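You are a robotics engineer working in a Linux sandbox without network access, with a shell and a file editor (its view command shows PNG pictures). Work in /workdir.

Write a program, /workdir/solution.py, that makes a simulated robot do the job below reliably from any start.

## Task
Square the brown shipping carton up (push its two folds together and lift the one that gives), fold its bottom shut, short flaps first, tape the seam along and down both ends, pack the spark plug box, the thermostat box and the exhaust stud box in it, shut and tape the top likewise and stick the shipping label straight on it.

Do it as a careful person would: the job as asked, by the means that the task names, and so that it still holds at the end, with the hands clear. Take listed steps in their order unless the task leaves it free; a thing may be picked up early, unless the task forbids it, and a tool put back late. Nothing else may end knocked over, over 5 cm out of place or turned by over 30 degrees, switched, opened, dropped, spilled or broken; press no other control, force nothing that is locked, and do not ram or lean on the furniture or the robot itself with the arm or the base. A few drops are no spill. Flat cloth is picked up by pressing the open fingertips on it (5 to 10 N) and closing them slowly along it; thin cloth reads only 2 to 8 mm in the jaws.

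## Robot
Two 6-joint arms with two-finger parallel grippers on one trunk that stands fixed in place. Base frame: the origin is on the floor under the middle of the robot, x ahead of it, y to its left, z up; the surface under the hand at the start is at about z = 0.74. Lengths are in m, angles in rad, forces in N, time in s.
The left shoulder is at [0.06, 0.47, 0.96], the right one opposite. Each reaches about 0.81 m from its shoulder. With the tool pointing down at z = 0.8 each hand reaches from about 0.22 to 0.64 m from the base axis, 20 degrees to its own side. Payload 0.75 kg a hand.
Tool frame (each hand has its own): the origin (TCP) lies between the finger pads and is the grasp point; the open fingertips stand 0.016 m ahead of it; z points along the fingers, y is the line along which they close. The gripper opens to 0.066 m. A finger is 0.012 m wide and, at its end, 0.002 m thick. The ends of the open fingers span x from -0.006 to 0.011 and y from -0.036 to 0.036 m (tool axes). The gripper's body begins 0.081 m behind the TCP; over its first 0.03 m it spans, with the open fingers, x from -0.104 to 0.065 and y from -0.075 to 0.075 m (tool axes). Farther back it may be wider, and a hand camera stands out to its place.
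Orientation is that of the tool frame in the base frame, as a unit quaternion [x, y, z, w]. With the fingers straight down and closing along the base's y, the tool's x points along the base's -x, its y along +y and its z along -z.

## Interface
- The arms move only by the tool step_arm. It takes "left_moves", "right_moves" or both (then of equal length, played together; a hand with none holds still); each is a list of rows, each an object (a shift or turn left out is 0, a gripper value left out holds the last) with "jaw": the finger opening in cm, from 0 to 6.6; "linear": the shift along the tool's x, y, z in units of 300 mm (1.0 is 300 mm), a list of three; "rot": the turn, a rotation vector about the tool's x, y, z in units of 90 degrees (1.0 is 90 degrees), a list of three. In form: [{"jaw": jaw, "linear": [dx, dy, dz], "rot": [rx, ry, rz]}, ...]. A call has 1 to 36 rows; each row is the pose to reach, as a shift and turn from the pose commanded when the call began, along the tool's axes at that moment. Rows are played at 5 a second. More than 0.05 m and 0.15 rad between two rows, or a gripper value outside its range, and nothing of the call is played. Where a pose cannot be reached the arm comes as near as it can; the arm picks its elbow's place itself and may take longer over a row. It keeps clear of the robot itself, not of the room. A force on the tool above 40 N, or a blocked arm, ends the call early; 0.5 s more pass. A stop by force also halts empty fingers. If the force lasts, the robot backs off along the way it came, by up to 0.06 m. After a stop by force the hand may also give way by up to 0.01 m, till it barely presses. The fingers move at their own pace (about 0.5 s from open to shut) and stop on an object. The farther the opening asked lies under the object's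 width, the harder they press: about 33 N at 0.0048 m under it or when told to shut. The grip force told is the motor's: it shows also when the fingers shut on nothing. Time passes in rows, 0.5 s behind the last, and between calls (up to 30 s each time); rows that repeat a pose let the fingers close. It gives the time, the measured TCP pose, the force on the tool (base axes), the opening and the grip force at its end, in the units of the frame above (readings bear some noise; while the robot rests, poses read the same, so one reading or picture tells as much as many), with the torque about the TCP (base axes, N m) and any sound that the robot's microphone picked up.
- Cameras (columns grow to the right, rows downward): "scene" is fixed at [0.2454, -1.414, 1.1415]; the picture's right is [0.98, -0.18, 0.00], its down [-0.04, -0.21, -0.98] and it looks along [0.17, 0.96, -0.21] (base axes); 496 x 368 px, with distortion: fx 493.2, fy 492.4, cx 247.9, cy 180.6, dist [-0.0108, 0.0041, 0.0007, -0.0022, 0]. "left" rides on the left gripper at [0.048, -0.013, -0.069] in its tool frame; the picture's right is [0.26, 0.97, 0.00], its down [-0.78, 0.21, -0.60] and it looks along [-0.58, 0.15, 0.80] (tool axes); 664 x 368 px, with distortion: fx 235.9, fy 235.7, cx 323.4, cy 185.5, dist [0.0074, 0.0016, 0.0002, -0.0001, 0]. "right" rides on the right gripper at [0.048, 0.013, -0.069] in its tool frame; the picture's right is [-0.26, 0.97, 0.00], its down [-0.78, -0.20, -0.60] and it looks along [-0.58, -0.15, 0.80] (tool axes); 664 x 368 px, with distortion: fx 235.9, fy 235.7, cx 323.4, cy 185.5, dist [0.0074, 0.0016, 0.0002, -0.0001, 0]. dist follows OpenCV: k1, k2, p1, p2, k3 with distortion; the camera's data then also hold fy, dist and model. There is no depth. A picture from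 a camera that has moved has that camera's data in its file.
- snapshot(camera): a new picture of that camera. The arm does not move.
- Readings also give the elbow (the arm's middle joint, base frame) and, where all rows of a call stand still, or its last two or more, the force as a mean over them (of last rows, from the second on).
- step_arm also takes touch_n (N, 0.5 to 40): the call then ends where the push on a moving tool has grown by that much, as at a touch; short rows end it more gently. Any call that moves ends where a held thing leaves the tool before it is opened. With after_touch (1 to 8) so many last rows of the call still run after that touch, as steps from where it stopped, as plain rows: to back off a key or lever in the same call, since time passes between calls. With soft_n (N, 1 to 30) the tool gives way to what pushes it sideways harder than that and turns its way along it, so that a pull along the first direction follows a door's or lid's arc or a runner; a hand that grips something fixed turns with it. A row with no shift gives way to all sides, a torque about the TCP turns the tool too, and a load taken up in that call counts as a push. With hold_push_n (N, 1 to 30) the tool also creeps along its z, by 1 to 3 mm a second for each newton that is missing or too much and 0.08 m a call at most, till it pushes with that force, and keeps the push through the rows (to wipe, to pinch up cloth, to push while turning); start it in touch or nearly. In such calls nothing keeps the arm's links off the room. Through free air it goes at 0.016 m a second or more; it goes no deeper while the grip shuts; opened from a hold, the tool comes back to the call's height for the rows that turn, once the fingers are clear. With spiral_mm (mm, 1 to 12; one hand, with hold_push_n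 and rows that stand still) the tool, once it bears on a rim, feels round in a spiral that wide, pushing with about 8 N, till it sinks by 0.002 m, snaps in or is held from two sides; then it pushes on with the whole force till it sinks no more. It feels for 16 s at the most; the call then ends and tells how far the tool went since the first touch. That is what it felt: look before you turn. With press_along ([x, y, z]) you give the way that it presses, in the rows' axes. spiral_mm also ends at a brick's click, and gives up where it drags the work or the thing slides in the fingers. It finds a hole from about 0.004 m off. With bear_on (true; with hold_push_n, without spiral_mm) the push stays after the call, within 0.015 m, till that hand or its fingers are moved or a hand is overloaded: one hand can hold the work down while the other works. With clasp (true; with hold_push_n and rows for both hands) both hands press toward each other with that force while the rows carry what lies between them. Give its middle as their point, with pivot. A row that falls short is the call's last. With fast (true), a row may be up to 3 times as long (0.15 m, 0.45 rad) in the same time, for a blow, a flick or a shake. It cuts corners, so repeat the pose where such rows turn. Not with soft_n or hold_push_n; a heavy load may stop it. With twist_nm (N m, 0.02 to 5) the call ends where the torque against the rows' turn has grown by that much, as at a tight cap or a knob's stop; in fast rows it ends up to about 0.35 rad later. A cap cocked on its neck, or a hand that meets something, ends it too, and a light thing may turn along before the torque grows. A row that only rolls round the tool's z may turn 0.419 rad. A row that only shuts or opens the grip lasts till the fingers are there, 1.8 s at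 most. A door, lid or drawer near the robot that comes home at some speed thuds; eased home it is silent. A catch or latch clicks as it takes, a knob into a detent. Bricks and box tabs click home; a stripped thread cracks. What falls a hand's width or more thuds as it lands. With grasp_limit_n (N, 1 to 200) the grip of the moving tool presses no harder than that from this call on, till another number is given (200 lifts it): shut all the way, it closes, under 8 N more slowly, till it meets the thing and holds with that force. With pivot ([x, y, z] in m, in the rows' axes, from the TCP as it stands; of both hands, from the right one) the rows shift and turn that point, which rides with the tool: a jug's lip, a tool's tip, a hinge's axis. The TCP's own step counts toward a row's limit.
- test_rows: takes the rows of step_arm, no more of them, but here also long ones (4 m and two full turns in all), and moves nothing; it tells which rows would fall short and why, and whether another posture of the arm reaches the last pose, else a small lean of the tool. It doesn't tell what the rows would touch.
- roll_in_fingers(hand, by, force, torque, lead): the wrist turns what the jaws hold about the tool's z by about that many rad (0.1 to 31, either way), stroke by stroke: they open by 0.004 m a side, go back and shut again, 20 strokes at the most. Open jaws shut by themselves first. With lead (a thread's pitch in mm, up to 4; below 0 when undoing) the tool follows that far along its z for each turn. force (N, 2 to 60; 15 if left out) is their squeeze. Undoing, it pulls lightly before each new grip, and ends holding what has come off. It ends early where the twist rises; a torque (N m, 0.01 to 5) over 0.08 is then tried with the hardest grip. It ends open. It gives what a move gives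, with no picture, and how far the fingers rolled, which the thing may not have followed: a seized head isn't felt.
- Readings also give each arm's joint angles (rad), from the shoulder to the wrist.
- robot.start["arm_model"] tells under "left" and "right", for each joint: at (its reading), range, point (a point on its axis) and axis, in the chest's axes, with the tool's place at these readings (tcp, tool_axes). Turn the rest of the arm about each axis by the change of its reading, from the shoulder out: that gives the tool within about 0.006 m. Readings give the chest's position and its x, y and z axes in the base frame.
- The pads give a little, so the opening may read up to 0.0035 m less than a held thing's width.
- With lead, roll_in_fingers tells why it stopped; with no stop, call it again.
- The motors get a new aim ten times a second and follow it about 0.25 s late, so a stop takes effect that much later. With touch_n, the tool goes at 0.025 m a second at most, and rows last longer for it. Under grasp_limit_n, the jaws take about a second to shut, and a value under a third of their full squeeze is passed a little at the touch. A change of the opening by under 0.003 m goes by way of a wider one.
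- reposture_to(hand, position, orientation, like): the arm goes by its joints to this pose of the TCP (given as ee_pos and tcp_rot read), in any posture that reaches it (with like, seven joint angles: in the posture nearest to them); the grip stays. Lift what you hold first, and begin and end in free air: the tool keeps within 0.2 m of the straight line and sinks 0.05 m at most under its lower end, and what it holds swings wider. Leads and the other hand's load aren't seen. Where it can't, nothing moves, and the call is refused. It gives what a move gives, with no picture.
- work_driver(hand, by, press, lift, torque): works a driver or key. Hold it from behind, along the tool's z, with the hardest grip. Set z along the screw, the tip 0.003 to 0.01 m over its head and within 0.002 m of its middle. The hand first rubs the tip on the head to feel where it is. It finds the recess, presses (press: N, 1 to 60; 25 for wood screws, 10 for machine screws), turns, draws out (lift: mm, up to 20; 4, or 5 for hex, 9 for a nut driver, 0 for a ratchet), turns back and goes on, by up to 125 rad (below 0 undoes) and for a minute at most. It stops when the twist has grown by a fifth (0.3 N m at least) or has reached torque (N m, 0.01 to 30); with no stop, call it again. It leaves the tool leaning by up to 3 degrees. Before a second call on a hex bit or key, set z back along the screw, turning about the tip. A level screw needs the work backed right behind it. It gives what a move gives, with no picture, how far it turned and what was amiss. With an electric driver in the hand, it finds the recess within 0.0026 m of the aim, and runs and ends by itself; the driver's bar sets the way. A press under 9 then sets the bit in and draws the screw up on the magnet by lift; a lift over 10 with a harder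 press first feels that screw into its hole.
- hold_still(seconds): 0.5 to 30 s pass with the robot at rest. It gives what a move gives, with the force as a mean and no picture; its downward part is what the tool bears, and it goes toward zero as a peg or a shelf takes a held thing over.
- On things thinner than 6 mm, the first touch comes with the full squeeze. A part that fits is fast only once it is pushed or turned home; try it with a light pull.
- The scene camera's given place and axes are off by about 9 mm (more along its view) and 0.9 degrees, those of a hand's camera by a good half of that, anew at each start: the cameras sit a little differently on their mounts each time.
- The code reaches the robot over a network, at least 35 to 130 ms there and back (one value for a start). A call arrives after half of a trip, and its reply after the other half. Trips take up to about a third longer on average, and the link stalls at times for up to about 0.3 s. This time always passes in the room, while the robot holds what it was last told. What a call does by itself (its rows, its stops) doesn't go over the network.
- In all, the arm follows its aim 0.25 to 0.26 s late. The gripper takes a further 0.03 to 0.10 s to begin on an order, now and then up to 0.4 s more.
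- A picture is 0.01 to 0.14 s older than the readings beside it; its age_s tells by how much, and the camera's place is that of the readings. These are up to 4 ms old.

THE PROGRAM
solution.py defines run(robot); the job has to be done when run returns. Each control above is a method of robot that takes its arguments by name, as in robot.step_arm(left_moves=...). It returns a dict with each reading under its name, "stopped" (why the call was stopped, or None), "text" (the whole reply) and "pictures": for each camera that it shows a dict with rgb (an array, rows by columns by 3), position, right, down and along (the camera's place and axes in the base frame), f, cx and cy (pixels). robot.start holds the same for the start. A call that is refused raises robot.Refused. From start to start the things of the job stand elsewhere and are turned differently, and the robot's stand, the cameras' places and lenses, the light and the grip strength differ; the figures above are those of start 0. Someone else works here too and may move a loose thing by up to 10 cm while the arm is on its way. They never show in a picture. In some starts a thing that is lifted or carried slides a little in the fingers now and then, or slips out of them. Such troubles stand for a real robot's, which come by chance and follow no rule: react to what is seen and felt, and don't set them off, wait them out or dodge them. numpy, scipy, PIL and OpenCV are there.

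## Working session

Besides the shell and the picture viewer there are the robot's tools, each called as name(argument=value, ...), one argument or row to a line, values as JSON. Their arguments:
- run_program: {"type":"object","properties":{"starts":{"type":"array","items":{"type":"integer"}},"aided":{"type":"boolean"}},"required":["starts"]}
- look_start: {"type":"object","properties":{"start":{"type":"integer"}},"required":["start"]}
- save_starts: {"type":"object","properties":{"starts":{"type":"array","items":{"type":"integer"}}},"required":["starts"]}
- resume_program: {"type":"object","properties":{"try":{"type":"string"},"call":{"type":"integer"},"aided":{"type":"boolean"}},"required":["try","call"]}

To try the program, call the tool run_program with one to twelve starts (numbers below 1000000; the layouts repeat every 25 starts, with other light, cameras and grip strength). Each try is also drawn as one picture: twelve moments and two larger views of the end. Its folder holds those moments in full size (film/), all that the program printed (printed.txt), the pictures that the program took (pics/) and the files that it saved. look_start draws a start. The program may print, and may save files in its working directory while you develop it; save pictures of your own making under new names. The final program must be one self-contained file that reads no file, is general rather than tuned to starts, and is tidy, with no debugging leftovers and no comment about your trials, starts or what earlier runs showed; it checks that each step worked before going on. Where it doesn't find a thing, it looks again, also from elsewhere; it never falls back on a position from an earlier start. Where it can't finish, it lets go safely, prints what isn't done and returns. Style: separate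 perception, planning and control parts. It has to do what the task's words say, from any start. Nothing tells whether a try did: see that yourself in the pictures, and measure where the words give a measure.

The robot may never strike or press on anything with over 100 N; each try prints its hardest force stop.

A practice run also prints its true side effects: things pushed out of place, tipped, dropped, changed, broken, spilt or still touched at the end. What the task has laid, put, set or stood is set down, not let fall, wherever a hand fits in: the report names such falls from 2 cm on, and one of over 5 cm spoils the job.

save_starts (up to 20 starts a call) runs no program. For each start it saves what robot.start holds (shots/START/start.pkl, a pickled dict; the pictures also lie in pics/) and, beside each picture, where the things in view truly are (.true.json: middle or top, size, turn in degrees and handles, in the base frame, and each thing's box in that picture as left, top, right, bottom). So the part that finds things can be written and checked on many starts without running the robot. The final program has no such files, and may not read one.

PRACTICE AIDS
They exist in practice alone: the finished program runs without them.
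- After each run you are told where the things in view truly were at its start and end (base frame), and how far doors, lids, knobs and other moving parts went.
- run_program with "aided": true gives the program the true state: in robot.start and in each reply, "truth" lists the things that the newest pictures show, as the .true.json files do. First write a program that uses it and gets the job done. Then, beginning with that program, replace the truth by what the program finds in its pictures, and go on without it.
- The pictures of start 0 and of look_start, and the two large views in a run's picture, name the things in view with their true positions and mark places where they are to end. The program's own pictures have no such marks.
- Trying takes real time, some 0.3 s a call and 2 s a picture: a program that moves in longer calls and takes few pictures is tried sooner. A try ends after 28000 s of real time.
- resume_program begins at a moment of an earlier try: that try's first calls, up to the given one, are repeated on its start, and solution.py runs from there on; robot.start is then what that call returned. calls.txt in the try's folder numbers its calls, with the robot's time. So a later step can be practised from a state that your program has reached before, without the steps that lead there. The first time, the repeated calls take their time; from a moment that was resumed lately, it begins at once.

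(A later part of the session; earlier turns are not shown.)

```bash
cd /workdir; cat src/i_route.py src/j_grasp.py src/k_moves.py
```

```text
# =============================================================================
# Planning: ways through free air
# =============================================================================

CLEARANCE = 0.03
TABLE_TOP = Block(on_table(0.5, 0, 0, -0.1), (2, 3, 0.2))
ROBOT_STAND = [Block(Pose((-0.03, 0, 0.73)), (0.4, 2, 0.2)),
               *(Block(Pose((0.06, y, 0.9)), (0.15, 0.15, 0.16)) for y in (-0.47, 0.47))]
# Where things may be before the table has been looked at.
UNSEEN = [Block(on_table(0.5, 0, 0, 0.05), (2, 3, 0.1)), Block(on_table(0.85, 0, 0, 0.15), (0.4, 3, 0.3))]
JOINT_LEVER = vec(0.45, 0.45, 0.35, 0.15, 0.2, 0.1)


@lru_cache
def hand_spheres(jaw):
    """Spheres that cover the hand, in the tool frame."""
    finger = [(x, jaw / 2 + out, z, radius) for x, out, z, radius in (
        (0.003, 0, 0.012, 0.004), (0.003, 0.001, 0.001, 0.008), (0.002, 0.003, -0.014, 0.012),
        (-0.007, 0.011, -0.035, 0.011), (0.011, 0.011, -0.035, 0.011),
        (-0.015, 0.017, -0.06, 0.013), (0.015, 0.017, -0.06, 0.013))]
    rail = [(x, y, z, 0.012) for x, z in ((-0.018, -0.089), (0.018, -0.089), (-0.018, -0.103), (0.018, -0.103))
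            for y in (0.011, 0.039, 0.067)]
    cameras = [(0.05, 0.012, -0.077, 0.016), (-0.09, 0.015, -0.115, 0.018)]
    half = np.array(finger + rail + cameras)
    return Spheres(half, half * vec(1, -1, 1, 1), [(-0.055, 0, -0.14, 0.02), (-0.085, 0, -0.133, 0.028)],
                   [(0, 0, z, 0.036) for z in (-0.135, -0.168, -0.2)])


def arm_spheres(arm, joints, jaw=None):
    """Spheres that cover the hand, what it holds, and the arm's two long links."""
    elbow, wrist, tool = arm.chain.links(joints)
    links = np.vstack([np.linspace(wrist, elbow, 9)[1:], np.linspace(elbow, arm.chain.shoulder, 9)[1:4]])
    hand = Spheres(hand_spheres(jaw or arm.jaw).rows, arm.load.rows)
    return Spheres(hand.at(tool).rows, np.insert(links, 3, 0.03, axis=1))


class Route:
    """A way through sets of joint angles; calling it gives the angles at a share of the way."""

    def __init__(self, *stops):
        self.stops = np.array(stops)
        self.marks = np.cumsum([0, *np.linalg.norm(np.diff(self.stops, axis=0) * JOINT_LEVER, axis=1) + 1e-9])

    def __call__(self, share):
        return np.array([np.interp(share * self.marks[-1], self.marks, column) for column in self.stops.T])

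    def shares(self):
        return np.linspace(0, 1, 3 + int(self.marks[-1] / 0.02))[1:-1]


def detours(chain, start, goal):
    """Joint angles by way of which the arm may get round things."""
    stops = []
    rest = chain.solve(rest_pose(chain))
    for q in (start, goal, (start + goal) / 2):
        tool = chain.tool(q)
        stops += [chain.solve(tool + lift * EZ - back * tool.R[:, 2], np.sign(q[4])) for lift, back in
                  ((0.05, 0), (0.12, 0), (0.22, 0), (0, 0.05), (0, 0.12), (0.08, 0.08), (0.18, 0.12))]
        stops += [q - vec(0, 0.35, 0, 0, 0, 0), q - vec(0, 0.7, -0.3, 0, 0, 0), np.concatenate([rest[:3], q[3:]])]
    stops = np.array([q for q in stops if q is not None])
    scatter = np.random.default_rng(0).normal(size=(2,) + stops.shape) * 0.35 - vec(0, 0.15, 0, 0, 0, 0)
    stops = np.clip(np.vstack([stops, *(stops + scatter)]), chain.low, chain.high)
    outward = [chain.mirror @ (chain.links(q)[1] - chain.shoulder) @ direction(q[0]) for q in stops]
    return stops[(np.abs(stops[:, 4]) > 0.15) & (stops[:, 2] > 0.7) & (np.array(outward) > 0.1)]


def find_route(arm, goal, obstacles):
    """The shortest Route to the goal that keeps clear of the obstacles, or None."""
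    ends = [(spheres, spheres.gaps(obstacles)) for spheres in (arm_spheres(arm, q) for q in (arm.joints, goal))]

    def clear(q):
        spheres = arm_spheres(arm, q)
        needed = [gaps - 0.004 + 0.12 * np.linalg.norm(spheres.centres - end.centres, axis=1).max() for end, gaps in ends]
        return (spheres.gaps(obstacles) > np.minimum(np.min(needed, 0), CLEARANCE)).all()

    def passable(*stops):
        leg = Route(*stops)
        return all(clear(leg(share)) for share in leg.shares())

    if passable(arm.joints, goal):
        return Route(arm.joints, goal)
    stops = np.array([arm.joints, goal] + [q for q in detours(arm.chain, arm.joints, goal) if clear(q)])
    cost = np.linalg.norm((stops[:, None] - stops) * JOINT_LEVER, axis=2) + 0.08
    proven = set()
    for _ in range(1500):
        onward, legs = dijkstra(cost, indices=1, return_predecessors=True)[1], [(0, 0)]
        if onward[0] < 0:
            break
        while legs[-1][1] != 1:
            legs.append((legs[-1][1], onward[legs[-1][1]]))
        for a, b in legs[1:]:
            if (a, b) not in proven and not passable(stops[a], stops[b]):
                cost[a, b] = cost[b, a] = np.inf
                break
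            proven.add((a, b))
        else:
            return Route(*[stops[b] for _, b in legs])
    return None


def plan_routes(arms, goals, obstacles):
    """Routes to the goals, {arm: joint angles}, as a list of stages in each of which the arms move together."""
    for order in (arms, arms[::-1]):
        routes, place = {}, {arm: arm.joints for arm in arms}
        for arm, other in (order, order[::-1]):
            if arm in goals:
                routes[arm] = find_route(arm, goals[arm], obstacles + [arm_spheres(other, place[other])])
                place[arm] = goals[arm]
        if all(routes.values()):
            if len(routes) == 2:
                pairs = ([arm_spheres(arm, routes[arm](share)) for arm in arms] for share in np.linspace(0.1, 0.9, 25))
                if all(one.gaps([other])[0] > CLEARANCE for one, other in pairs):
                    return [routes]
            return [{arm: route} for arm, route in routes.items()]
    raise Failure("no free way for the arms")


# =============================================================================
# Planning: taking and setting down the goods
# =============================================================================

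GRIP_DEPTH, HOVER = 0.02, 0.055
# Where the goods go, in the order of packing: along and across the carton, and their turn.
PACKING = {"spark plug box": (0, -0.038, 90 * DEG), "exhaust stud box": (-0.041, 0.031, 0),
           "thermostat box": (0.021, 0.032, 0)}


def room(arm, poses, obstacles, jaw=JAW_OPEN, least_ease=-5 * DEG):
    """The arm's smallest gap to the obstacles at these tool poses; -1 if it cannot take them with ease."""
    ease, bend = arm.chain.best_bend(poses, arm.bend)
    if ease < least_ease:
        return -1.0
    return min(arm_spheres(arm, arm.reach(pose, bend), jaw).gaps(obstacles).min() for pose in poses)


class Grasp:
    """A way to take a box across its x axis. The tool may tilt and shift along the box, and may meet it
    askew or leaning, in which case the closing jaws turn the box their way."""

    def __init__(self, arm, box, half_turn, tilt, shift, askew, lean):
        self.arm, self.box, self.tilt = arm, box, tilt
        point = vec(0, shift * box.size[1], max(0, box.size[2] / 2 - GRIP_DEPTH))
        R = pointing(np.pi / 2 + half_turn, np.pi / 2 - tilt)
        self.hold = tips_at(point, R)
        self.pose = box.pose @ tips_at(point - 0.009 * np.tan(lean) * EX, rot_z(askew) @ rot_y(lean) @ R)


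def grasps(arms, box, obstacles, plain=False):
    """The grasps that the arms have room for, plainest first."""
    tilts = vec(0, 10, -10, 20, -20, 27, -27, 34, -34, 42, -42, 50, -50) * DEG
    ways = (product(tilts[:5], [0], [0], [0]) if plain else
            product(tilts, (0, 0.25, -0.25), vec(0, 12, -12, 25, -25) * DEG, vec(0, 10, -10, 20, -20) * DEG))
    for tilt, shift, askew, lean in sorted(ways, key=lambda way: np.abs(way) @ (1, 2, 2, 3)):
        width = box.size[0] / np.cos(askew) / np.cos(lean) + 0.012 * abs(askew) + 0.018 * abs(lean)
        for arm, half_turn in product(arms, (0, np.pi)) if width < JAW_OPEN - 0.0059 else ():
            grasp = Grasp(arm, box, half_turn, tilt, shift, askew, lean)
            if room(arm, [grasp.pose + HOVER * EZ, grasp.pose], obstacles) > 0.007:
                yield grasp


def plan_packing(arms, box, name, carton, obstacles):
    """The grasp and the tool's pose in the carton that leave the hand most room, or None."""
    along, across, turn = PACKING[name]
    options, panels = [], carton.panels()
    for grasp in grasps(arms, box, obstacles, plain=True):
        for half_turn in (0, np.pi):
            foot = carton.pose @ Pose((along, across, -SHORT_CREASE), rot_z(turn + half_turn))
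            for lean in np.arange(-20, 21, 5) * DEG:
                low_edge = Pose(EX * np.sign(lean) * box.size[0] / 2)
                pose = foot @ low_edge @ Pose(R=rot_y(lean)) @ Pose(EZ * box.size[2] / 2 - low_edge.p) @ grasp.hold
                gap = room(grasp.arm, [pose + 0.1 * EZ, pose + 0.05 * EZ, pose], panels, box.size[0] + 0.008)
                if gap > 0.004:
                    options.append((min(gap, 0.015) - 0.03 * abs(lean) - 0.005 * abs(grasp.tilt), grasp, pose))
    return max(options, key=lambda option: option[0])[1:] if options else None


# =============================================================================
# Planning: manoeuvres
# =============================================================================

SHUT = 0.002


def between(x, xs, *columns):
    """Each column's value at x."""
    return [np.interp(x, xs, column) for column in columns]


class Manoeuvre:
    """The plan of one step. ways holds each working arm's key poses and jaws its opening; cartons lists the
    shapes that the carton takes meanwhile."""
    cartons = ()

    def __init__(self, ways, jaws):
        self.ways, self.jaws = ways, jaws

    @cached_property
    def postures(self):
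        """For each arm, its ease and the wrist's bend."""
        return {arm: arm.chain.best_bend(way) for arm, way in self.ways.items()}

    @cached_property
    def volume(self):
        """The room that hands and carton take."""
        hands = [hand_spheres(self.jaws[arm]).at(pose).rows for arm, way in self.ways.items() for pose in way]
        rows = np.vstack(hands + [panel.spheres.rows for carton in self.cartons for panel in carton.panels()])
        return Spheres(rows)

    def merit(self, fixtures, at_least=-1.0):
        """1 or more if it is within easy reach and well clear of the fixtures; below 0 it is cramped."""
        ease = min(ease for ease, _ in self.postures.values()) / (10 * DEG)
        return ease if ease <= at_least else min(ease, (self.volume.gaps(fixtures).min() - 0.008) / 0.015)


class Shove:
    """A push on an edge of the flat carton, along an azimuth of its frame. Off the middle it also turns the carton."""
    GYRATION = 0.11

    def __init__(self, azimuth, aside, distance):
        self.azimuth, self.distance = azimuth, distance
        along, across, half = direction(azimuth), direction(azimuth + np.pi / 2), vec(FLAT_HALF, LONG_CREASE + FLAP, 0)
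        offset = aside * (abs(across @ half) - 0.05) + 1e-6
        self.point = offset * across - along * half
        self.pivot, self.lever = -self.GYRATION ** 2 / offset * across, offset + self.GYRATION ** 2 / offset
        self.result = self.motion(1)

    def motion(self, share):
        return Pose(self.pivot, rot_z(-share * self.distance / self.lever)) @ Pose(-self.pivot)


class Sliding(Manoeuvre):
    """Two fingertips give the flat carton a Shove."""

    def __init__(self, arm, flat, shove, dip, roll):
        self.arm, self.flat, self.shove, self.R = arm, flat, shove, pointing(shove.azimuth, dip, roll)
        self.ways = {arm: [self.push(0, 0.025, 0.05), self.push(0, 0.025), self.push(0.5), self.push(1), self.push(1, 0.03, 0.04)]}
        self.jaws = {arm: JAW_OPEN}
        self.cartons = [lying_carton(flat @ shove.result, 2 * DEG)]

    def push(self, share, gap=0.005, height=0.003):
        point = self.shove.point - gap * direction(self.shove.azimuth) + height * EZ
        return self.flat @ self.shove.motion(share) @ tips_at(point, self.R)


def lying_carton(flat, skew):
    """The carton opened to this angle from where it lay flat."""
    return Carton(flat @ Pose((WIDTH / 2 * (np.cos(skew) - 1), 0, BOARD + WIDTH / 2 * np.sin(skew)), rot_x(np.pi / 2)), skew)


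class Squaring(Manoeuvre):
    """The left fingers stop the flat carton's low fold. One right finger pushes the raised fold against them and
    lifts it; then the other bears on the top and bends the carton past square, so that it stays open."""
    SPAN = 0.055
    LIFTING_TIP, BEARING_TIP, STOPPING_TIP = vec(0.004, -SPAN / 2, 0.016), vec(0.004, SPAN / 2 + 0.001, 0.016), vec(-0.001, 0, 0.016)

    def __init__(self, arms, flat):
        self.flat = flat
        left, right = arms
        self.ways = {left: [self.stop(0.012, 0.06), self.stop(0.012, 0.004), self.stop(0.002, 0.006, 94 * DEG)],
                     right: [self.push(0.014, 0.07), self.push(0, 0.008), *(self.lift(a * DEG) for a in (20, 45, 75, 94)),
                             *(self.bend(stage) for stage in range(6))]}
        self.ways[left].append(self.ways[left][-1] @ Pose(-0.1 * EZ))
        self.jaws = {left: 0.06, right: self.SPAN}
        self.cartons = [lying_carton(flat, angle * DEG) for angle in (2, 90, 130)]

    def stop(self, gap, height, opened=0.0):
        R = pointing(0, np.interp(opened / DEG, (6, 45, 100), (67, 47, 41)) * DEG)
        return self.flat @ Pose(vec(-FLAT_HALF - gap, 0, height) - R @ self.STOPPING_TIP, R)

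    def right_hand(self, point, dip, tip):
        R = pointing(np.pi, dip, np.pi / 2)
        return self.flat @ Pose(point - R @ tip, R)

    def push(self, gap, height):
        return self.right_hand(vec(FLAT_HALF + gap, 0, height), 69 * DEG, self.LIFTING_TIP)

    @staticmethod
    def fold(opened):
        return vec(FLAT_HALF - WIDTH + WIDTH * np.cos(opened), 0, BOARD + WIDTH * np.sin(opened))

    def lift(self, opened, squeeze=0.025, lean=0.0):
        x, z, dip = between(opened / DEG, (6, 30, 60, 90), (-squeeze, -0.008, -0.003, 0),
                            (-0.001, -0.003, -0.006, -0.006), (69, 63, 55, 55))
        return self.right_hand(self.fold(opened) + (x, 0, z), dip * DEG + lean, self.LIFTING_TIP)

    def bend(self, stage):
        opened, shift, press, dip = between(stage, range(6), (94, 110, 130, 110, 90, 70), (0, 0, 0.02, 0.02, 0.02, 0.02),
                                            (0.015, 0.015, 0.008, 0.004, 0.002, 0), (92, 100, 100, 100, 92, 92))
        return self.right_hand(self.fold(opened * DEG) + (shift - self.SPAN, 0, BOARD - press), dip * DEG, self.BEARING_TIP)


class Standing(Manoeuvre):
    """A hand pinches the lying carton's upper flap and stands the carton on end."""

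    def __init__(self, arm, carton, station, slant):
        self.arm, self.carton, self.goal = arm, carton, station
        side = arm.chain.side
        self.pinch = tips_at(vec(0.02 * side, -BOARD / 2, FLAP - 0.03), axes((-side * np.sin(slant), 0, -np.cos(slant)), x=EZ))
        back = self.hold(0) @ Pose(-0.06 * EZ)
        self.ways = {arm: [back + 0.05 * EZ, back - 0.005 * EZ, *(self.hold(share) for share in (0, 0.3, 0.6, 1)),
                           self.hold(1) @ Pose(-0.06 * EZ)]}
        self.jaws = {arm: 0.04}
        self.cartons = [self.carton_at(share) for share in (0.3, 0.6, 1)]

    def carton_at(self, share):
        return self.carton.moved(self.carton.pose.toward(self.goal, share)).resting(0.012 * min(1, 2 * share))

    def hold(self, share):
        return self.carton_at(share).flap(2, 0, -12 * DEG * max(0, 1 - 4 * share)) @ self.pinch


class ShortFolding(Manoeuvre):
    """Each hand pushes the short flap on its side far enough in that it stays; this also squares the carton."""
    OVERBEND = 158 * DEG

    def __init__(self, arms, carton):
        self.carton = carton
        self.ways = {arm: [self.push(arm, 0, 0.035) + 0.04 * EZ, self.push(arm, 0, 0.012), self.push(arm, np.pi / 2),
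                           self.push(arm, self.OVERBEND)] for arm in arms}
        self.jaws, self.cartons = dict.fromkeys(arms, SHUT), [carton]

    def push(self, arm, angle, gap=0.0):
        squared = (np.pi / 2 - self.carton.skew) * np.clip(angle / (70 * DEG), 0, 1)
        carton = Carton(self.carton.pose @ Pose(R=rot_z(-squared / 4)), self.carton.skew + squared)
        out, dip = between(angle / DEG, (0, 45, 90, 130, 150), (0.055, 0.055, 0.04, 0.036, 0.034), (45, 57, 70, 85, 85))
        k = end_wall(arm)
        R = pointing(heading(carton.wall(k).R[:, 1]), dip * DEG, -arm.chain.side * np.pi / 2)
        return tips_at(carton.flap(k, 0, angle)((0, -BOARD - 0.002 - gap, out)), R)


def end_wall(arm):
    return 3 if arm.name == "left" else 1


def long_wall(arm):
    return 2 if arm.name == "left" else 0


class LongFolding(Manoeuvre):
    """The left hand folds the far long flap down and the right hand the near one."""

    def __init__(self, arms, carton):
        self.carton = carton
        self.start = min(-16 * DEG, carton.flaps[0, ::2].min() - 8 * DEG)
        self.ways = {arm: [self.push(arm, self.start) + 0.06 * EZ, *(self.push(arm, a) for a in (self.start, 0, 100 * DEG))]
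                     for arm in arms}
        self.jaws, self.cartons = dict(zip(arms, (SHUT, JAW_OPEN))), [carton]

    def push(self, arm, angle):
        out, turn = between(angle / DEG, (-60, -45, 0, 70), (0.09, 0.075, 0.058, 0.058), (22, 22, 22, 10))
        yaw = self.carton.pose.yaw
        R = pointing(yaw - turn * DEG, 40 * DEG, -np.pi / 2) if arm.name == "left" else pointing(yaw + np.pi / 2, 60 * DEG)
        return tips_at(self.carton.flap(long_wall(arm), 0, angle)((0, -BOARD - 0.005, out)), R)


class Splaying(Manoeuvre):
    """Both hands bend the long flaps outward, to make room for the hand that packs."""
    OVERBEND, REST = -100 * DEG, -52 * DEG

    def __init__(self, arms, carton):
        self.carton = carton
        self.ways = {arm: [self.push(arm, 0, 0.025) + 0.05 * EZ, self.push(arm, 0, 0.025), self.push(arm, self.OVERBEND)]
                     for arm in arms}
        self.jaws, self.cartons = dict.fromkeys(arms, SHUT), [carton.folded(0, self.OVERBEND)]

    def push(self, arm, angle, gap=0.0):
        R = pointing(self.carton.pose.yaw + np.pi * (arm.name == "right"), 55 * DEG)
        return tips_at(self.carton.flap(long_wall(arm), 0, angle)((0, 0.002 + gap, 0.06)), R)


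class Clasping(Manoeuvre):
    """Both hands press their open fingertips on the carton's ends and take it through some poses."""

    def __init__(self, arms, carton, poses, tilts, rolls, height):
        self.carton, self.poses, self.tilts, self.height = carton, poses, vec(*tilts) * DEG, height
        self.rolls, self.last = dict(zip(arms, vec(*rolls) * DEG)), len(poses) - 1
        self.ways = {arm: [self.clasp(arm, 0, 0.05) + 0.04 * EZ, *(self.clasp(arm, stage) for stage in range(len(poses))),
                           self.clasp(arm, self.last, 0.03)] for arm in arms}
        self.jaws, self.cartons = dict.fromkeys(arms, 0.06), [carton.moved(pose) for pose in poses]

    def clasp(self, arm, stage, gap=0.0):
        k = min(int(stage), self.last - 1)
        wall = self.carton.moved(self.poses[k].toward(self.poses[k + 1], stage - k)).wall(end_wall(arm))
        tilt = np.interp(stage, range(len(self.tilts)), self.tilts)
        R = wall.R @ axes(EY, x=-EZ) @ rot_z(self.rolls[arm]) @ rot_y(tilt)
        return tips_at(wall((0, -BOARD - gap - 0.004 * abs(np.sin(tilt)), self.height)), R)


def carrying(arms, carton, station):
    goal = Pose((*station.p[:2], carton.pose.p[2] + 0.003), station.R)
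    return Clasping(arms, carton, [carton.pose, goal], (35, 35), (-10, 20), -0.005)


def turning_over(arms, carton, station):
    aloft = on_table(min(station.p[0], 0.38), -0.06, -np.pi / 2, 0.2)
    poses = [carton.pose, *(aloft @ Pose(R=rot_x(-angle * DEG)) for angle in (0, 60, 120, 180)),
             *(station @ Pose(height * EZ, rot_x(np.pi)) for height in (0.09, 0.052))]
    return Clasping(arms, carton, poses, (30, 25, 8, -8, -25, -35, -35), (-20, 20), -0.015)


class Taping(Manoeuvre):
    """The right hand rolls the gun up the carton's right end, along the seam and down the left end, and leans it
    back onto its blade. The left hand holds the flaps down ahead of the roller, then steadies the carton's edge.
    The roller's stations give its place along the carton and above its top, in mm, and the gun's lean in degrees."""
    GRIP = tips_at(vec(-0.172, 0.035, -0.023), pointing(0, 57 * DEG))
    READY, START = (160, -45, 16), (133, -60, 16)
    UP_AND_OVER = [(100, -50, 13), (100, -3, 13), (105, 12, 15), (100, 18, 15), (90, 14, 15), (85, -5, 15), (10, -6, 15)]
    ALONG = [(-40, -6, 28), (-90, -6, 50)]
    OVER_THE_EDGE = [(-115, -6, 57), (-126, 0, 60), (-116, -6, 63), (-106, -12, 65)]
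    CUT = [(-106, -46, 58), (-106, -50, 50), (-106, -53, 42)]
    AWAY = [(-160, -50, 42), (-160, 40, 28)]

    def __init__(self, arms, carton, grip=GRIP):
        self.top, self.grip = carton.top, grip
        left, right = arms
        stations = [self.READY, self.START, *self.UP_AND_OVER[1::2], *self.ALONG, (-106, -45, 66), *self.AWAY]
        self.ways = {left: [self.hold_flaps(0.075), self.hold_flaps(0)], right: [self.roller(*s) for s in stations]}
        self.jaws, self.cartons = {left: JAW_OPEN, right: 0.022}, [carton]
        self.steadying = Manoeuvre({left: [self.steady(0.02), self.steady(0)]}, {left: SHUT})

    def roller(self, x, z, lean):
        return self.top @ Pose(vec(x, 0, z) / 1000, axes(-EY, x=-EZ) @ rot_z(lean * DEG)) @ self.grip

    def hold_flaps(self, height):
        R = pointing(0, 42 * DEG)
        return self.top @ Pose(vec(-0.06, 0, height) - R @ vec(0.011, 0, 0.016), R)

    def steady(self, height):
        return self.top @ tips_at(vec(-0.07, 0.062, height), pointing(-45 * DEG, 30 * DEG, np.pi))


class Peeling(Manoeuvre):
    """A hand pinches the label's free end from above and below and draws it off the feeder."""

    def __init__(self, arm, label, askew, roll):
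        self.arm, self.askew, self.roll = arm, askew, roll
        R = pointing(askew, 14 * DEG, roll)
        self.hold = tips_at(-0.035 * EX, R)
        way = [self.hold - 0.045 * direction(askew, 10 * DEG)] + [self.hold + vec(x, 0, z) for x, z in (
            (0, 0), (-0.01, 0.003), (-0.04, 0.01), (-0.085, 0.02), (-0.105, 0.05))]
        self.ways, self.jaws = {arm: [label @ pose for pose in way]}, {arm: 0.03}


class Labelling(Manoeuvre):
    """One hand lays the label on a top flap, free end first; the other presses that end on and wipes it down."""

    def __init__(self, peeling, wiper, carton, flap, turn, dip, roll):
        self.peeling, self.wiper, self.wiping = peeling, wiper, pointing(np.pi, dip, roll)
        self.choice = flap, turn, dip, roll
        self.spot = carton.top @ Pose(0.039 * flap * EY, rot_z(turn))
        self.ways = {peeling.arm: [self.lay(-0.022, 0.085), self.lay(-0.035, 0.008), self.lay(-0.13, 0.04)],
                     wiper: [self.wipe(0.11, 0.08), self.wipe(0.035, 0), self.wipe(-0.044, 0)]}
        self.jaws = {peeling.arm: 0.0, wiper: 0.045}

    def lay(self, x, height):
        return self.spot @ tips_at(vec(x, 0, height), pointing(self.peeling.askew, 21 * DEG, self.peeling.roll))

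    def wipe(self, x, height):
        return self.spot @ tips_at(vec(x, 0, height + 0.003), self.wiping)
```

```bash
cd /workdir; cat src/l_layout.py src/m_ctrl.py src/p_job.py dev/harness.py dev/truth.py
```

```text
# =============================================================================
# Planning: where on the table to work
# =============================================================================

SPRUNG_BACK = 72 * DEG


def choose(options, fixtures, what):
    """Of options, each a cost and a function that yields manoeuvres, the manoeuvres with the best merit less cost."""
    best, chosen = -2.0, None
    for cost, make in sorted(options, key=lambda option: option[0]):
        merit, manoeuvres = 1.0, []
        for manoeuvre in make() if merit - cost > best else ():
            manoeuvres.append(manoeuvre)
            merit = min(merit, manoeuvre.merit(fixtures, best + cost))
            if merit - cost <= best:
                break
        if merit - cost > best:
            best, chosen = merit - cost, manoeuvres
    if not chosen:
        raise Failure(f"there is no room or reach for {what}")
    return chosen


def upright_carton(station, on_flaps):
    return Carton(station, flaps=[[0] * 4, [0 if on_flaps else np.pi / 2] * 4]).resting()


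def stations(table, ideal, xs, ys, yaws):
    """Places where the carton stands wholly on the table, each with a cost for being off the ideal."""
    for place in product(xs, ys, vec(*yaws) * DEG):
        if table.distance(Block(on_table(*place), (LENGTH + 0.025, WIDTH + 0.025, 0)).corners).max() < 1e-6:
            yield np.linalg.norm((place - ideal) * (4, 4, 1.2)), on_table(*place)


def plan_taping_station(arms, table, fixtures):
    def work(station):
        for on_flaps in (False, True):
            carton = upright_carton(station, on_flaps).folded(np.pi / 2, np.pi / 2)
            yield Taping(arms, carton)
            yield carrying(arms, carton, station)
    places = stations(table, vec(0.36, -0.17, -59 * DEG), np.arange(0.3, 0.47, 0.02), (-0.2, -0.185, -0.17, -0.155, -0.14), (-51, -55, -59, -63, -68, -74))
    manoeuvres = choose([(cost, partial(work, station)) for cost, station in places], fixtures, "taping")
    return station_of(manoeuvres[0].cartons[0]), manoeuvres


def plan_folding_station(arms, table, fixtures, taping_station):
    def work(station):
        low, tall = upright_carton(station, False), upright_carton(station, True)
        yield LongFolding(arms, low.folded(np.pi / 2, Splaying.REST))
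        yield Splaying(arms, low)
        yield ShortFolding(arms, low)
        yield ShortFolding(arms, Carton(tall.pose, SPRUNG_BACK))
        yield LongFolding(arms, tall.folded(np.pi / 2, 0))
        yield carrying(arms, low.folded(np.pi / 2, 0), taping_station)
        yield turning_over(arms, upright_carton(taping_station, True).folded(np.pi / 2, np.pi / 2), station)
    places = stations(table, vec(0.36, 0, -75 * DEG), np.arange(0.3, 0.45, 0.015), np.arange(-0.1, 0.05, 0.02), (-91, -83, -75, -67, -59))
    manoeuvres = choose([(cost, partial(work, station)) for cost, station in places], fixtures, "folding")
    return station_of(manoeuvres[0].carton), manoeuvres


def station_of(carton):
    return on_table(*carton.pose.p[:2], carton.pose.yaw)


def plan_squaring(arms, table, fixtures, flat, station):
    """The Slidings, if any, that bring the flat carton to a good place, then the Squaring and the Standing there."""
    @lru_cache(None)
    def sliding(start, shift):
        ways = [Sliding(arm, flat @ Pose(start), vec(*shift), dip * DEG, roll)
                for dip in (67, 90, 110, 125) for roll in (0, np.pi) for arm in arms]
        return max(ways, key=lambda way: min(way.merit(fixtures), 0.9))

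    def work(*shifts):
        goal = flat @ Pose(np.sum([(0, 0, 0), *shifts], 0))
        yield Squaring(arms, goal)
        yield Standing(arms, lying_carton(goal @ Pose(0.025 * EX), SPRUNG_BACK), station)
        yield from map(sliding, [(0, 0, 0), *shifts], shifts)
    options = []
    for x, y in product(np.arange(-10, 3) * 0.02, np.arange(-8, 8) * 0.02):
        shifts = [shift for shift in ((x, 0, 0), (0, y, 0)) if any(shift)]
        lower_wall = Block(flat @ Pose((x - WIDTH / 2, y, 0)), (LENGTH, 0.16, 0))
        if table.distance(lower_wall.corners).max() < 1e-6:
            cost = 0.3 * bool(shifts) + 0.15 * len(shifts) + 1.5 * np.hypot(x, y)
            options += [(cost, partial(work, *order)) for order in {tuple(shifts), tuple(shifts[::-1])}]
    manoeuvres = choose(options, fixtures, "squaring the carton")
    return manoeuvres[2:] + manoeuvres[:2]


def plan_labelling(arms, fixtures, label, carton):
    """A Peeling and the Labelling that follows from it."""
    def work(peeling, *choice):
        yield peeling
        yield Labelling(peeling, arms[peeling.arm is arms[0]], carton, *choice)
    peelings = [Peeling(arm, label, askew * DEG, roll * np.pi / 2)
                for arm in arms for askew in (0, 12, -12, 25, -25, 38, -38) for roll in (1, -1)]
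    peelings = [peeling for peeling in peelings if peeling.volume.gaps(carton.panels()).min() > 0.015]
    options = [(1.5 * abs(peeling.askew) + 0.01 * abs(dip - 60) + 0.05 * roll, partial(work, peeling, flap, turn, dip * DEG, roll))
               for peeling in peelings for flap in (1, -1) for turn in (0, np.pi) for dip in (60, 45, 80) for roll in (0, np.pi)]
    return choose(options, fixtures, "labelling")


def parking_places(box, table, reserved, others):
    """Places for a box, clear of the reserved Spheres and of other things; those far from the work come first."""
    places = []
    for x, y, yaw in product(np.arange(0.22, 0.62, 0.015), np.arange(-0.1, 0.52, 0.015), np.arange(0, 180, 30) * DEG):
        if table.distance(vec(x, y, TABLE)) > 0 or reserved.distance(vec(x, y, TABLE + 0.02)) < 0.03:
            continue
        place = standing((x, y, yaw), box.size)
        if table.distance(Block(on_table(x, y, yaw), (box.size + 0.02) * (1, 1, 0)).corners).max() < 1e-6:
            spare = reserved.gaps([place])[0]
            apart = min(min(other.distance(place.edges).min(), place.distance(other.edges).min()) for other in others)
            if spare > 0.015 and apart > 0.014:
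                places.append((2 * min(spare, 0.04) + min(apart, 0.035) + 0.25 * y - 0.1 * x, place))
    return [place for _, place in sorted(places, key=lambda entry: -entry[0])]


def plan_parking(arms, name, world, reserved, carton):
    """A grasp and a place for a box that is in the way or cannot be packed from where it is, or None.
    Where no hand can bring it straight to a good place, the right hand brings it nearer to the left."""
    box = world.goods[name]
    obstacles = world.obstacles(box)
    others = [other for other in world.fixtures + list(world.goods.values()) if isinstance(other, Block) and other is not box]
    for arm in arms:
        holds = list(islice(grasps([arm], box, obstacles), 4))
        final = arm is arms[0]
        keep_clear = reserved if final else Spheres(*(panel.spheres.rows for panel in world.carton.panels()))
        for place in parking_places(box, world.table, keep_clear, others) if holds else ():
            for grasp, half_turn in product(holds, (0, np.pi)):
                goal = Block(place.pose @ Pose(R=rot_z(half_turn)), box.size)
                pose = goal.pose @ grasp.hold
                if room(arm, [pose + HOVER * EZ, pose], obstacles) > 0.007:
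                    if (plan_packing(arms[:1], goal, name, carton, others + [TABLE_TOP] + carton.panels()) if final
                            else any(grasps(arms[:1], goal, obstacles, plain=True))):
                        return grasp, goal
                    break
    return None


def plan_clearing(arms, world, manoeuvres, station):
    """The next box to move, as its name, grasp and new place, or None when all are well placed."""
    carton = upright_carton(station, False).folded(0, Splaying.REST)
    rows = np.vstack([manoeuvre.volume.rows for manoeuvre in manoeuvres])
    reserved, misplaced = Spheres(rows[rows[:, 2] - rows[:, 3] < TABLE + 0.075]), []
    spare = {name: reserved.gaps([box])[0] for name, box in world.goods.items()}
    for name, box in world.goods.items():
        plan = spare[name] > 0.006 and plan_packing(arms[:1], box, name, carton, world.obstacles(box, carton))
        if plan:
            reserved = Spheres(reserved.rows, hand_spheres(JAW_OPEN).at(plan[0].pose).rows)
        else:
            misplaced.append(name)
    for name in sorted(misplaced, key=lambda name: np.linalg.norm(world.goods[name].pose.p - arms[0].chain.shoulder)):
        plan = plan_parking(arms, name, world, reserved, carton)
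        if plan:
            return name, *plan
    if misplaced:
        raise Failure(f"there is no way to put the {misplaced[0]} aside")
    return None

# =============================================================================
# Control
# =============================================================================

ROW_TIME, ROWS_A_CALL = 0.2, 36
FAST, BRISK, SLOW, CREEP = 0.2, 0.12, 0.06, 0.025
TURN_RADIUS, LEAST_BEND = 0.3, 0.07


class Blocked(Failure):
    """A move was stopped or fell short."""


class Arm:
    """One arm's aim and the command that leads its soft, sticking joints there."""

    def __init__(self, name, start):
        self.name = name
        self.chain = Chain(name, start)
        self.read(start)
        self.jaw = JAW_OPEN
        self.load = Spheres()
        self.lead = np.array([[-2.5, -50, -7, -3, -3.5, -2], [2.5, 11, 7, 3, 3.5, 2]]) * 1e-3
        self.aim_where_it_is()

    def read(self, reply):
        self.reading = six(reply[self.name + "_joint angles"])
        self.read_pose = Pose(reply[self.name + "_ee_pos"], Rotation.from_quat(reply[self.name + "_tcp_rot"]).as_matrix())
        self.force = np.array(reply[self.name + "_wrist_force"])
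        self.opening = reply[self.name + "_gripper_width"]

    def aim_where_it_is(self):
        self.sent = self.queued = self.read_pose
        self.goal = self.reading.copy()
        self.sense = np.zeros(6)

    @property
    def pose(self):
        return self.chain.tool(self.reading + self.chain.errors[:6])

    @property
    def joints(self):
        return self.goal + self.chain.errors[:6]

    @property
    def aim(self):
        return self.chain.tool(self.joints)

    def _lead_scale(self):
        """Lifting the shoulder takes the more lead the farther out the wrist is."""
        scale = np.ones((2, 6))
        scale[0, 1] = np.hypot(*(self.chain.links(self.goal)[1] - self.chain.shoulder)[:2])
        return scale

    def command(self, joints):
        """Take these joint angles as the aim; gives the pose to command for them."""
        goal = joints - self.chain.errors[:6]
        self.sense = np.clip(self.sense + (goal - self.goal) / 0.0012, -1, 1)
        self.goal = goal
        back, forth = self.lead * self._lead_scale()
        return self.chain.tool(goal + back + (forth - back) * (self.sense + 1) / 2) - self.chain.errors[12:]

    def learn(self, gain):
        """After a move in free air, adapt the leads to how far the joints have stayed behind."""
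        behind, scale = np.clip(self.goal - self.reading, -0.03, 0.03), self._lead_scale()
        for j in np.flatnonzero(np.abs(self.sense) > 0.9):
            way = int(self.sense[j] > 0)
            self.lead[way, j] += gain * behind[j] / scale[way, j]
            if j > 2:
                self.lead[1 - way, j] += 0.7 * gain * behind[j]

    @property
    def bend(self):
        return np.sign(self.joints[4])

    def track(self, path):
        """A path as a function from its share to joint angles. It is a Route, a Pose to reach in a straight line,
        a list of such Poses, or a function from the share to a Pose."""
        if isinstance(path, Route):
            return path
        if isinstance(path, (Pose, list)):
            path = polyline([self.aim] + (path if isinstance(path, list) else [path]))
        bend = self.bend
        return lambda share: self.reach(path(share), bend)

    def reach(self, pose, bend):
        joints = self.chain.solve(pose, bend)
        if joints is None:
            raise Failure(f"the {self.name} arm cannot reach {np.round(pose.p, 3)}")
        return joints

    def ready_for(self, poses):
        """Joint angles for the first pose, in a posture from which the further ones can follow."""
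        ease, bend = self.chain.best_bend(poses, self.bend)
        if ease == -np.inf:
            raise Failure(f"the {self.name} arm cannot work at {np.round(poses[0].p, 3)}")
        return self.reach(poses[0], bend)


class Controller:
    """Plays paths of true tool poses on the robot and takes its pictures."""

    def __init__(self, robot):
        self.robot = robot
        self.left, self.right = self.arms = [Arm(name, robot.start) for name in ("left", "right")]
        self.rows = []

    def _read(self, reply):
        for arm in self.arms:
            arm.read(reply)

    def look(self, arm):
        self.play()
        return View(self.robot.snapshot(camera=arm.name)["pictures"][arm.name], arm.chain, arm.reading)

    def queue(self, paths, speed=BRISK, jaws=None):
        """Add rows for paths that run together, {arm: path}, easing in and out."""
        tracks = {arm: arm.track(path) for arm, path in paths.items()}
        shares = np.linspace(0, 1, 49)
        steps = np.full(48, 1e-9)
        for arm, track in tracks.items():
            joints = np.array([track(share) for share in shares])
            if np.abs(np.diff(np.vstack([arm.joints, joints]), axis=0)).max() > 0.7:
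                raise Failure(f"the {arm.name} wrist would have to flip")
            poses = [arm.chain.tool(q) for q in joints]
            steps = np.max([steps, [stride(a, b) for a, b in zip(poses, poses[1:])],
                            0.15 * np.abs(np.diff(joints, axis=0)).max(1)], 0)
        marks = np.concatenate([[0], np.cumsum(steps)])
        count = int(np.ceil(marks[-1] / (speed * ROW_TIME))) + (2 if marks[-1] > 0.012 else 0)
        pace = np.minimum(1, np.minimum(np.arange(1, count + 1) / 2, np.arange(count, 0, -1) ** 1.5 / 6))
        for arm, jaw in (jaws or {}).items():
            arm.jaw = jaw
        for share in np.interp(np.cumsum(pace) / pace.sum() * marks[-1], marks, shares):
            self._add_row({arm: self._command(arm, track(share)) for arm, track in tracks.items()})

    def _command(self, arm, joints):
        """Rows cannot take the wrist through its straight position, so it hops over that."""
        bend = joints[4] - arm.chain.errors[4]
        joints[4] += np.copysign(max(abs(bend), LEAST_BEND), bend) - bend
        if bend * arm.goal[4] < 0:
            self._reposture(arm, joints)
        return arm.command(joints)

    def _reposture(self, arm, joints):
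        self.play()
        pose = arm.sent = arm.queued = arm.command(joints)
        self._read(self.robot.reposture_to(hand=arm.name, position=pose.p.tolist(), like=np.insert(arm.goal, 2, 0).tolist(),
                                           orientation=Rotation.from_matrix(pose.R).as_quat().tolist()))

    def _add_row(self, commands):
        gaps = [arm.queued.gap(pose) for arm, pose in commands.items()]
        parts = 1 + int(max([max(shift / 0.049, turn / 0.148) for shift, turn in gaps], default=0))
        for k in range(parts, 0, -1):
            for arm, pose in commands.items():
                arm.queued = arm.queued.toward(pose, 1 / k)
            self.rows.append([(arm.queued, arm.jaw) for arm in self.arms])

    def play(self, **options):
        """Play the queued rows."""
        rows, self.rows = self.rows, []
        while rows:
            call, rows = rows[:ROWS_A_CALL], rows[ROWS_A_CALL:]
            moves = {}
            for arm, column in zip(self.arms, zip(*call)):
                steps = [(arm.sent.inverse() @ pose, jaw) for pose, jaw in column]
                moves[arm.name + "_moves"] = [{"jaw": round(100 * jaw, 3), "linear": (step.p / 0.3).tolist(),
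                                               "rot": (rot_vector(step.R) / (90 * DEG)).tolist()} for step, jaw in steps]
            reply = self.robot.step_arm(**moves, **options)
            self._read(reply)
            for arm, (pose, _) in zip(self.arms, call[-1]):
                arm.sent = pose
            trouble = reply["stopped"] or next((reply[key] for key in reply if "out of reach" in key), None)
            if trouble:
                for arm in self.arms:
                    arm.aim_where_it_is()
                raise Blocked(trouble)

    def move(self, paths, speed=BRISK, jaws=None, **options):
        self.queue(paths, speed, jaws)
        self.play(**options)

    def travel(self, paths, speed=FAST, jaws=None, within=None):
        """A move through free air; with a tolerance, it is corrected until the tools are within it."""
        self.move(paths, speed, jaws)
        for _ in range(3):
            for arm in paths:
                arm.learn(0.8 if within else 0.4)
            paths = [arm for arm in paths if within and arm.pose.gap(arm.aim)[0] > within]
            if not paths:
                break
            for arm in paths:
                behind = arm.goal - arm.reading
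                arm.sense = np.where(np.abs(behind) > 0.002, np.sign(behind), arm.sense)
            self._add_row({arm: arm.command(arm.joints) for arm in paths})
            self.play()

    def grip(self, jaws, **options):
        for arm, jaw in jaws.items():
            arm.jaw = jaw
        self._add_row({})
        self._add_row({})
        self.play(**options)



# =============================================================================
# The job
# =============================================================================

class Job:
    def __init__(self, robot):
        self.control = Controller(robot)
        self.left, self.right = self.arms = self.control.arms
        self.calibration = Calibration([arm.chain for arm in self.arms])
        self.survey = []

    def go(self, goals, speed=FAST, jaws=None, within=None):
        for arm, jaw in (jaws or {}).items():
            arm.jaw = jaw
        for stage in plan_routes(self.arms, {arm: arm.reach(pose, 1) for arm, pose in goals.items()}, FIXTURES + [UNSEEN]):
            self.control.travel(stage, speed, within=within)

    def calibrate(self):
        control, calibration = self.control, self.calibration
        for y in (0.45, 0.2):
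            self.go({arm: Pose((0.34, (y - 0.07 * arm.chain.side) * arm.chain.side, 1.07), pointing(0, 104 * DEG))
                     for arm in self.arms})
            self.survey += [control.look(arm) for arm in self.arms]
        place = find_flat_carton(self.survey[1::2])
        if place is None:
            raise Failure("the flat carton is nowhere to be seen")
        calibration.places.append(place)
        for arm, other in (self.arms, self.arms[::-1]):
            views = []
            for pose in calibration_poses(arm.chain, calibration.carton.p + 0.03 * arm.chain.side * EY, 6):
                self.go({arm: pose, other: rest_pose(other.chain)})
                views.append(control.look(arm))
                calibration.add(views[-1])
            calibration.fingers.append(match_fingers(views))
            self.survey += views
        fits = calibration.solve()
        note("calibration", fits, calibration.places, *[np.r_[a.chain.errors[:6] / DEG, a.chain.errors[6:] * 1e3].round(1) for a in self.arms])
        self.go({self.left: Pose((0.36, 0.22, 1.0), pointing(-20 * DEG, 100 * DEG)), self.right: Pose((0.38, -0.52, 1.0), pointing(0, 108 * DEG))})
        self.survey += [control.look(arm) for arm in self.arms]

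# ---- development harness ----
import pickle, os, builtins, traceback, sys, time, types
np.set_printoptions(precision=4, suppress=True, linewidth=220)
_out = open('out.txt', 'a')
class Spy:
    def __init__(s, robot):
        s._r = robot; s.start = robot.start; s.Refused = robot.Refused; s.n = 0; s.log = []; s.last = robot.start; s.T = {}; s.t = robot.start.get('time_s', 0)
        s.upd(robot.start)
    def upd(s, r):
        for x in r.get('truth', []): s.T[x['name'].replace('brown shipping ', '').replace('carton ', '')] = dict(x, n=s.n)
    def __getattr__(s, name):
        def call(**k):
            r = getattr(s._r, name)(**k); s.n += 1; s.upd(r)
            if 'time_s' in r: s.last = r; s.t = r['time_s']
            for key, v in r.items():
                if (key not in s.start or key == 'heard') and key not in ('taken', 'stops so far', 'truth') and 'allow a turn' not in key and 'mean' not in key: note('!!', key, v)
            e = dict(n=s.n, kind=name, r=r, state={k: v for k, v in s.last.items() if k not in ('truth', 'pictures', 'text')}, args=k)
            if JOB: e['aim'] = {a.name: a.joints for a in JOB.arms}; e['errors'] = {a.name: a.chain.errors.copy() for a in JOB.arms}; e['white'] = {a.name: a.chain.white for a in JOB.arms}
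            s.log.append(e)
            return r
        return call
JOB = SPY = None
import re
def note(*a): builtins.print('[%d %.0fs]' % (SPY.n, SPY.t), re.sub(r'(?<=\S) +', ' ', re.sub(r'array|np.float64|\.(?=[ \],])|(?<=\[) +', '', ' '.join(map(str, a)))), file=_out, flush=True)
def scene(): JOB.control.play(); SPY.snapshot(camera='scene')
def st(tag, *arms):
    for a in arms or JOB.arms:
        note(tag, a.name[0], 'tip', a.pose(FINGERTIP).round(3), 'err', ((a.pose.p - a.aim.p) * 1e3).round(1), 'F', a.force, 'w', a.opening)
def angles(tag=''):
    T = {k: v for k, v in SPY.T.items() if v['n'] == SPY.n}
    c = T.get('carton', {})
    note(tag, c.get('centre'), c.get('yaw'), c.get('tilt'), ' '.join('%s=%.0f' % (''.join(w[0] for w in k.split()), v['now']) for k, v in sorted(T.items(), key=lambda i: i[0].split()[1:]) if 'now' in v))
class _P(pickle.Pickler):
    def persistent_id(s, o):
        if o is SPY: return 'spy'
        if isinstance(o, (type, types.FunctionType)) and globals().get(o.__name__) is o and o.__module__ == Pose.__module__: return 'g:' + o.__name__
class _U(pickle.Unpickler):
    def persistent_load(s, i): return SPY if i == 'spy' else globals()[i[2:]]
def checkpoint(name):
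    JOB.control.play()
    if SPY.log and SPY.log[-1]['kind'] == 'snapshot': SPY.hold_still(seconds=0.5)
    with open('ck_%s.pkl' % name, 'wb') as f: _P(f).dump((JOB, SPY.n, SPY.T))
    note('CHECKPOINT', name); builtins.print('ck', name, SPY.n)
def run(robot):
    global JOB, SPY
    SPY = Spy(robot); stages = list(STAGES)
    if robot.start.get('time_s', 1) > 0:
        JOB, SPY.n, SPY.T = _U(open('/workdir/runs/%s/ck_%s.pkl' % RESUME, 'rb')).load()
        if RESUME[1] in stages: stages = stages[stages.index(RESUME[1]) + 1:]
    else: JOB = Job(SPY)
    try:
        for name in stages:
            t = time.process_time()
            (getattr(JOB, name) if hasattr(JOB, name) else lambda: globals()[name](JOB))()
            note('cpu', round(time.process_time() - t, 1)); checkpoint(name)
    except Exception:
        note('Traceback',' < '.join('%s:%d'%(f.name,f.lineno) for f in traceback.extract_tb(sys.exc_info()[2])[:1:-1]),'\n',repr(sys.exc_info()[1])); builtins.print(repr(sys.exc_info()[1])[:90])
        for c in ('scene', 'left', 'right'): SPY.snapshot(camera=c)
    finally:
        pickle.dump(SPY.log, open('log.pkl', 'wb'))
WN=['front','right','back','left']
def true_carton(T=None):
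    T=T or SPY.T
    n=max(v.get('n',0) for k,v in T.items() if 'now' in v)
    w=max((T[k] for k in('right wall','left wall','back wall') if k in T),key=lambda v:v.get('n',0))
    sk=(180-w['now'] if 'back' in w['name'] else w['now'])*DEG
    fl=[[T.get(f'{s} {e} flap',{'now':0})['now']*DEG for s in WN] for e in('bottom','top')]
    K=Carton(Pose(),sk,fl);names=['carton','right wall','back wall','left wall']+[f'{s} {e} flap' for e in('bottom','top') for s in WN]
    A,B=[],[]
    for i,(nm,b) in enumerate(zip(names,K.panels())):
        if nm in T and T[nm].get('n',0)==n:
            A.append(b.pose.p);B.append(T[nm]['centre'])
            if i>3:A.append(K.flap(i%4,i//4-1).p);B.append(T[nm]['pivot'])
            elif i:A.append(K.wall(i)((-(WIDTH if i%2 else LENGTH)/2,0,0)));B.append(T[nm]['pivot'])
    A,B=np.array(A),np.array(B);U,_,V=np.linalg.svd((B-B.mean(0)).T@(A-A.mean(0)));R=U@np.diag([1,1,np.linalg.det(U@V)])@V
    K.pose=Pose(B.mean(0)-R@A.mean(0),R);K.err=np.abs(K.pose(A)-B).max();return K
def upright(K):
    if K.pose.R[2,2]<-.7:K=Carton(K.pose@Pose(R=rot_x(np.pi)),np.pi-K.skew,K.flaps[::-1][:,[2,1,0,3]])
    return K
def true_box(name,T=None):
    t=(T or SPY.T)[name];return Block(Pose(t['centre'],rot_z(t['yaw']*DEG)),t['size'])
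```

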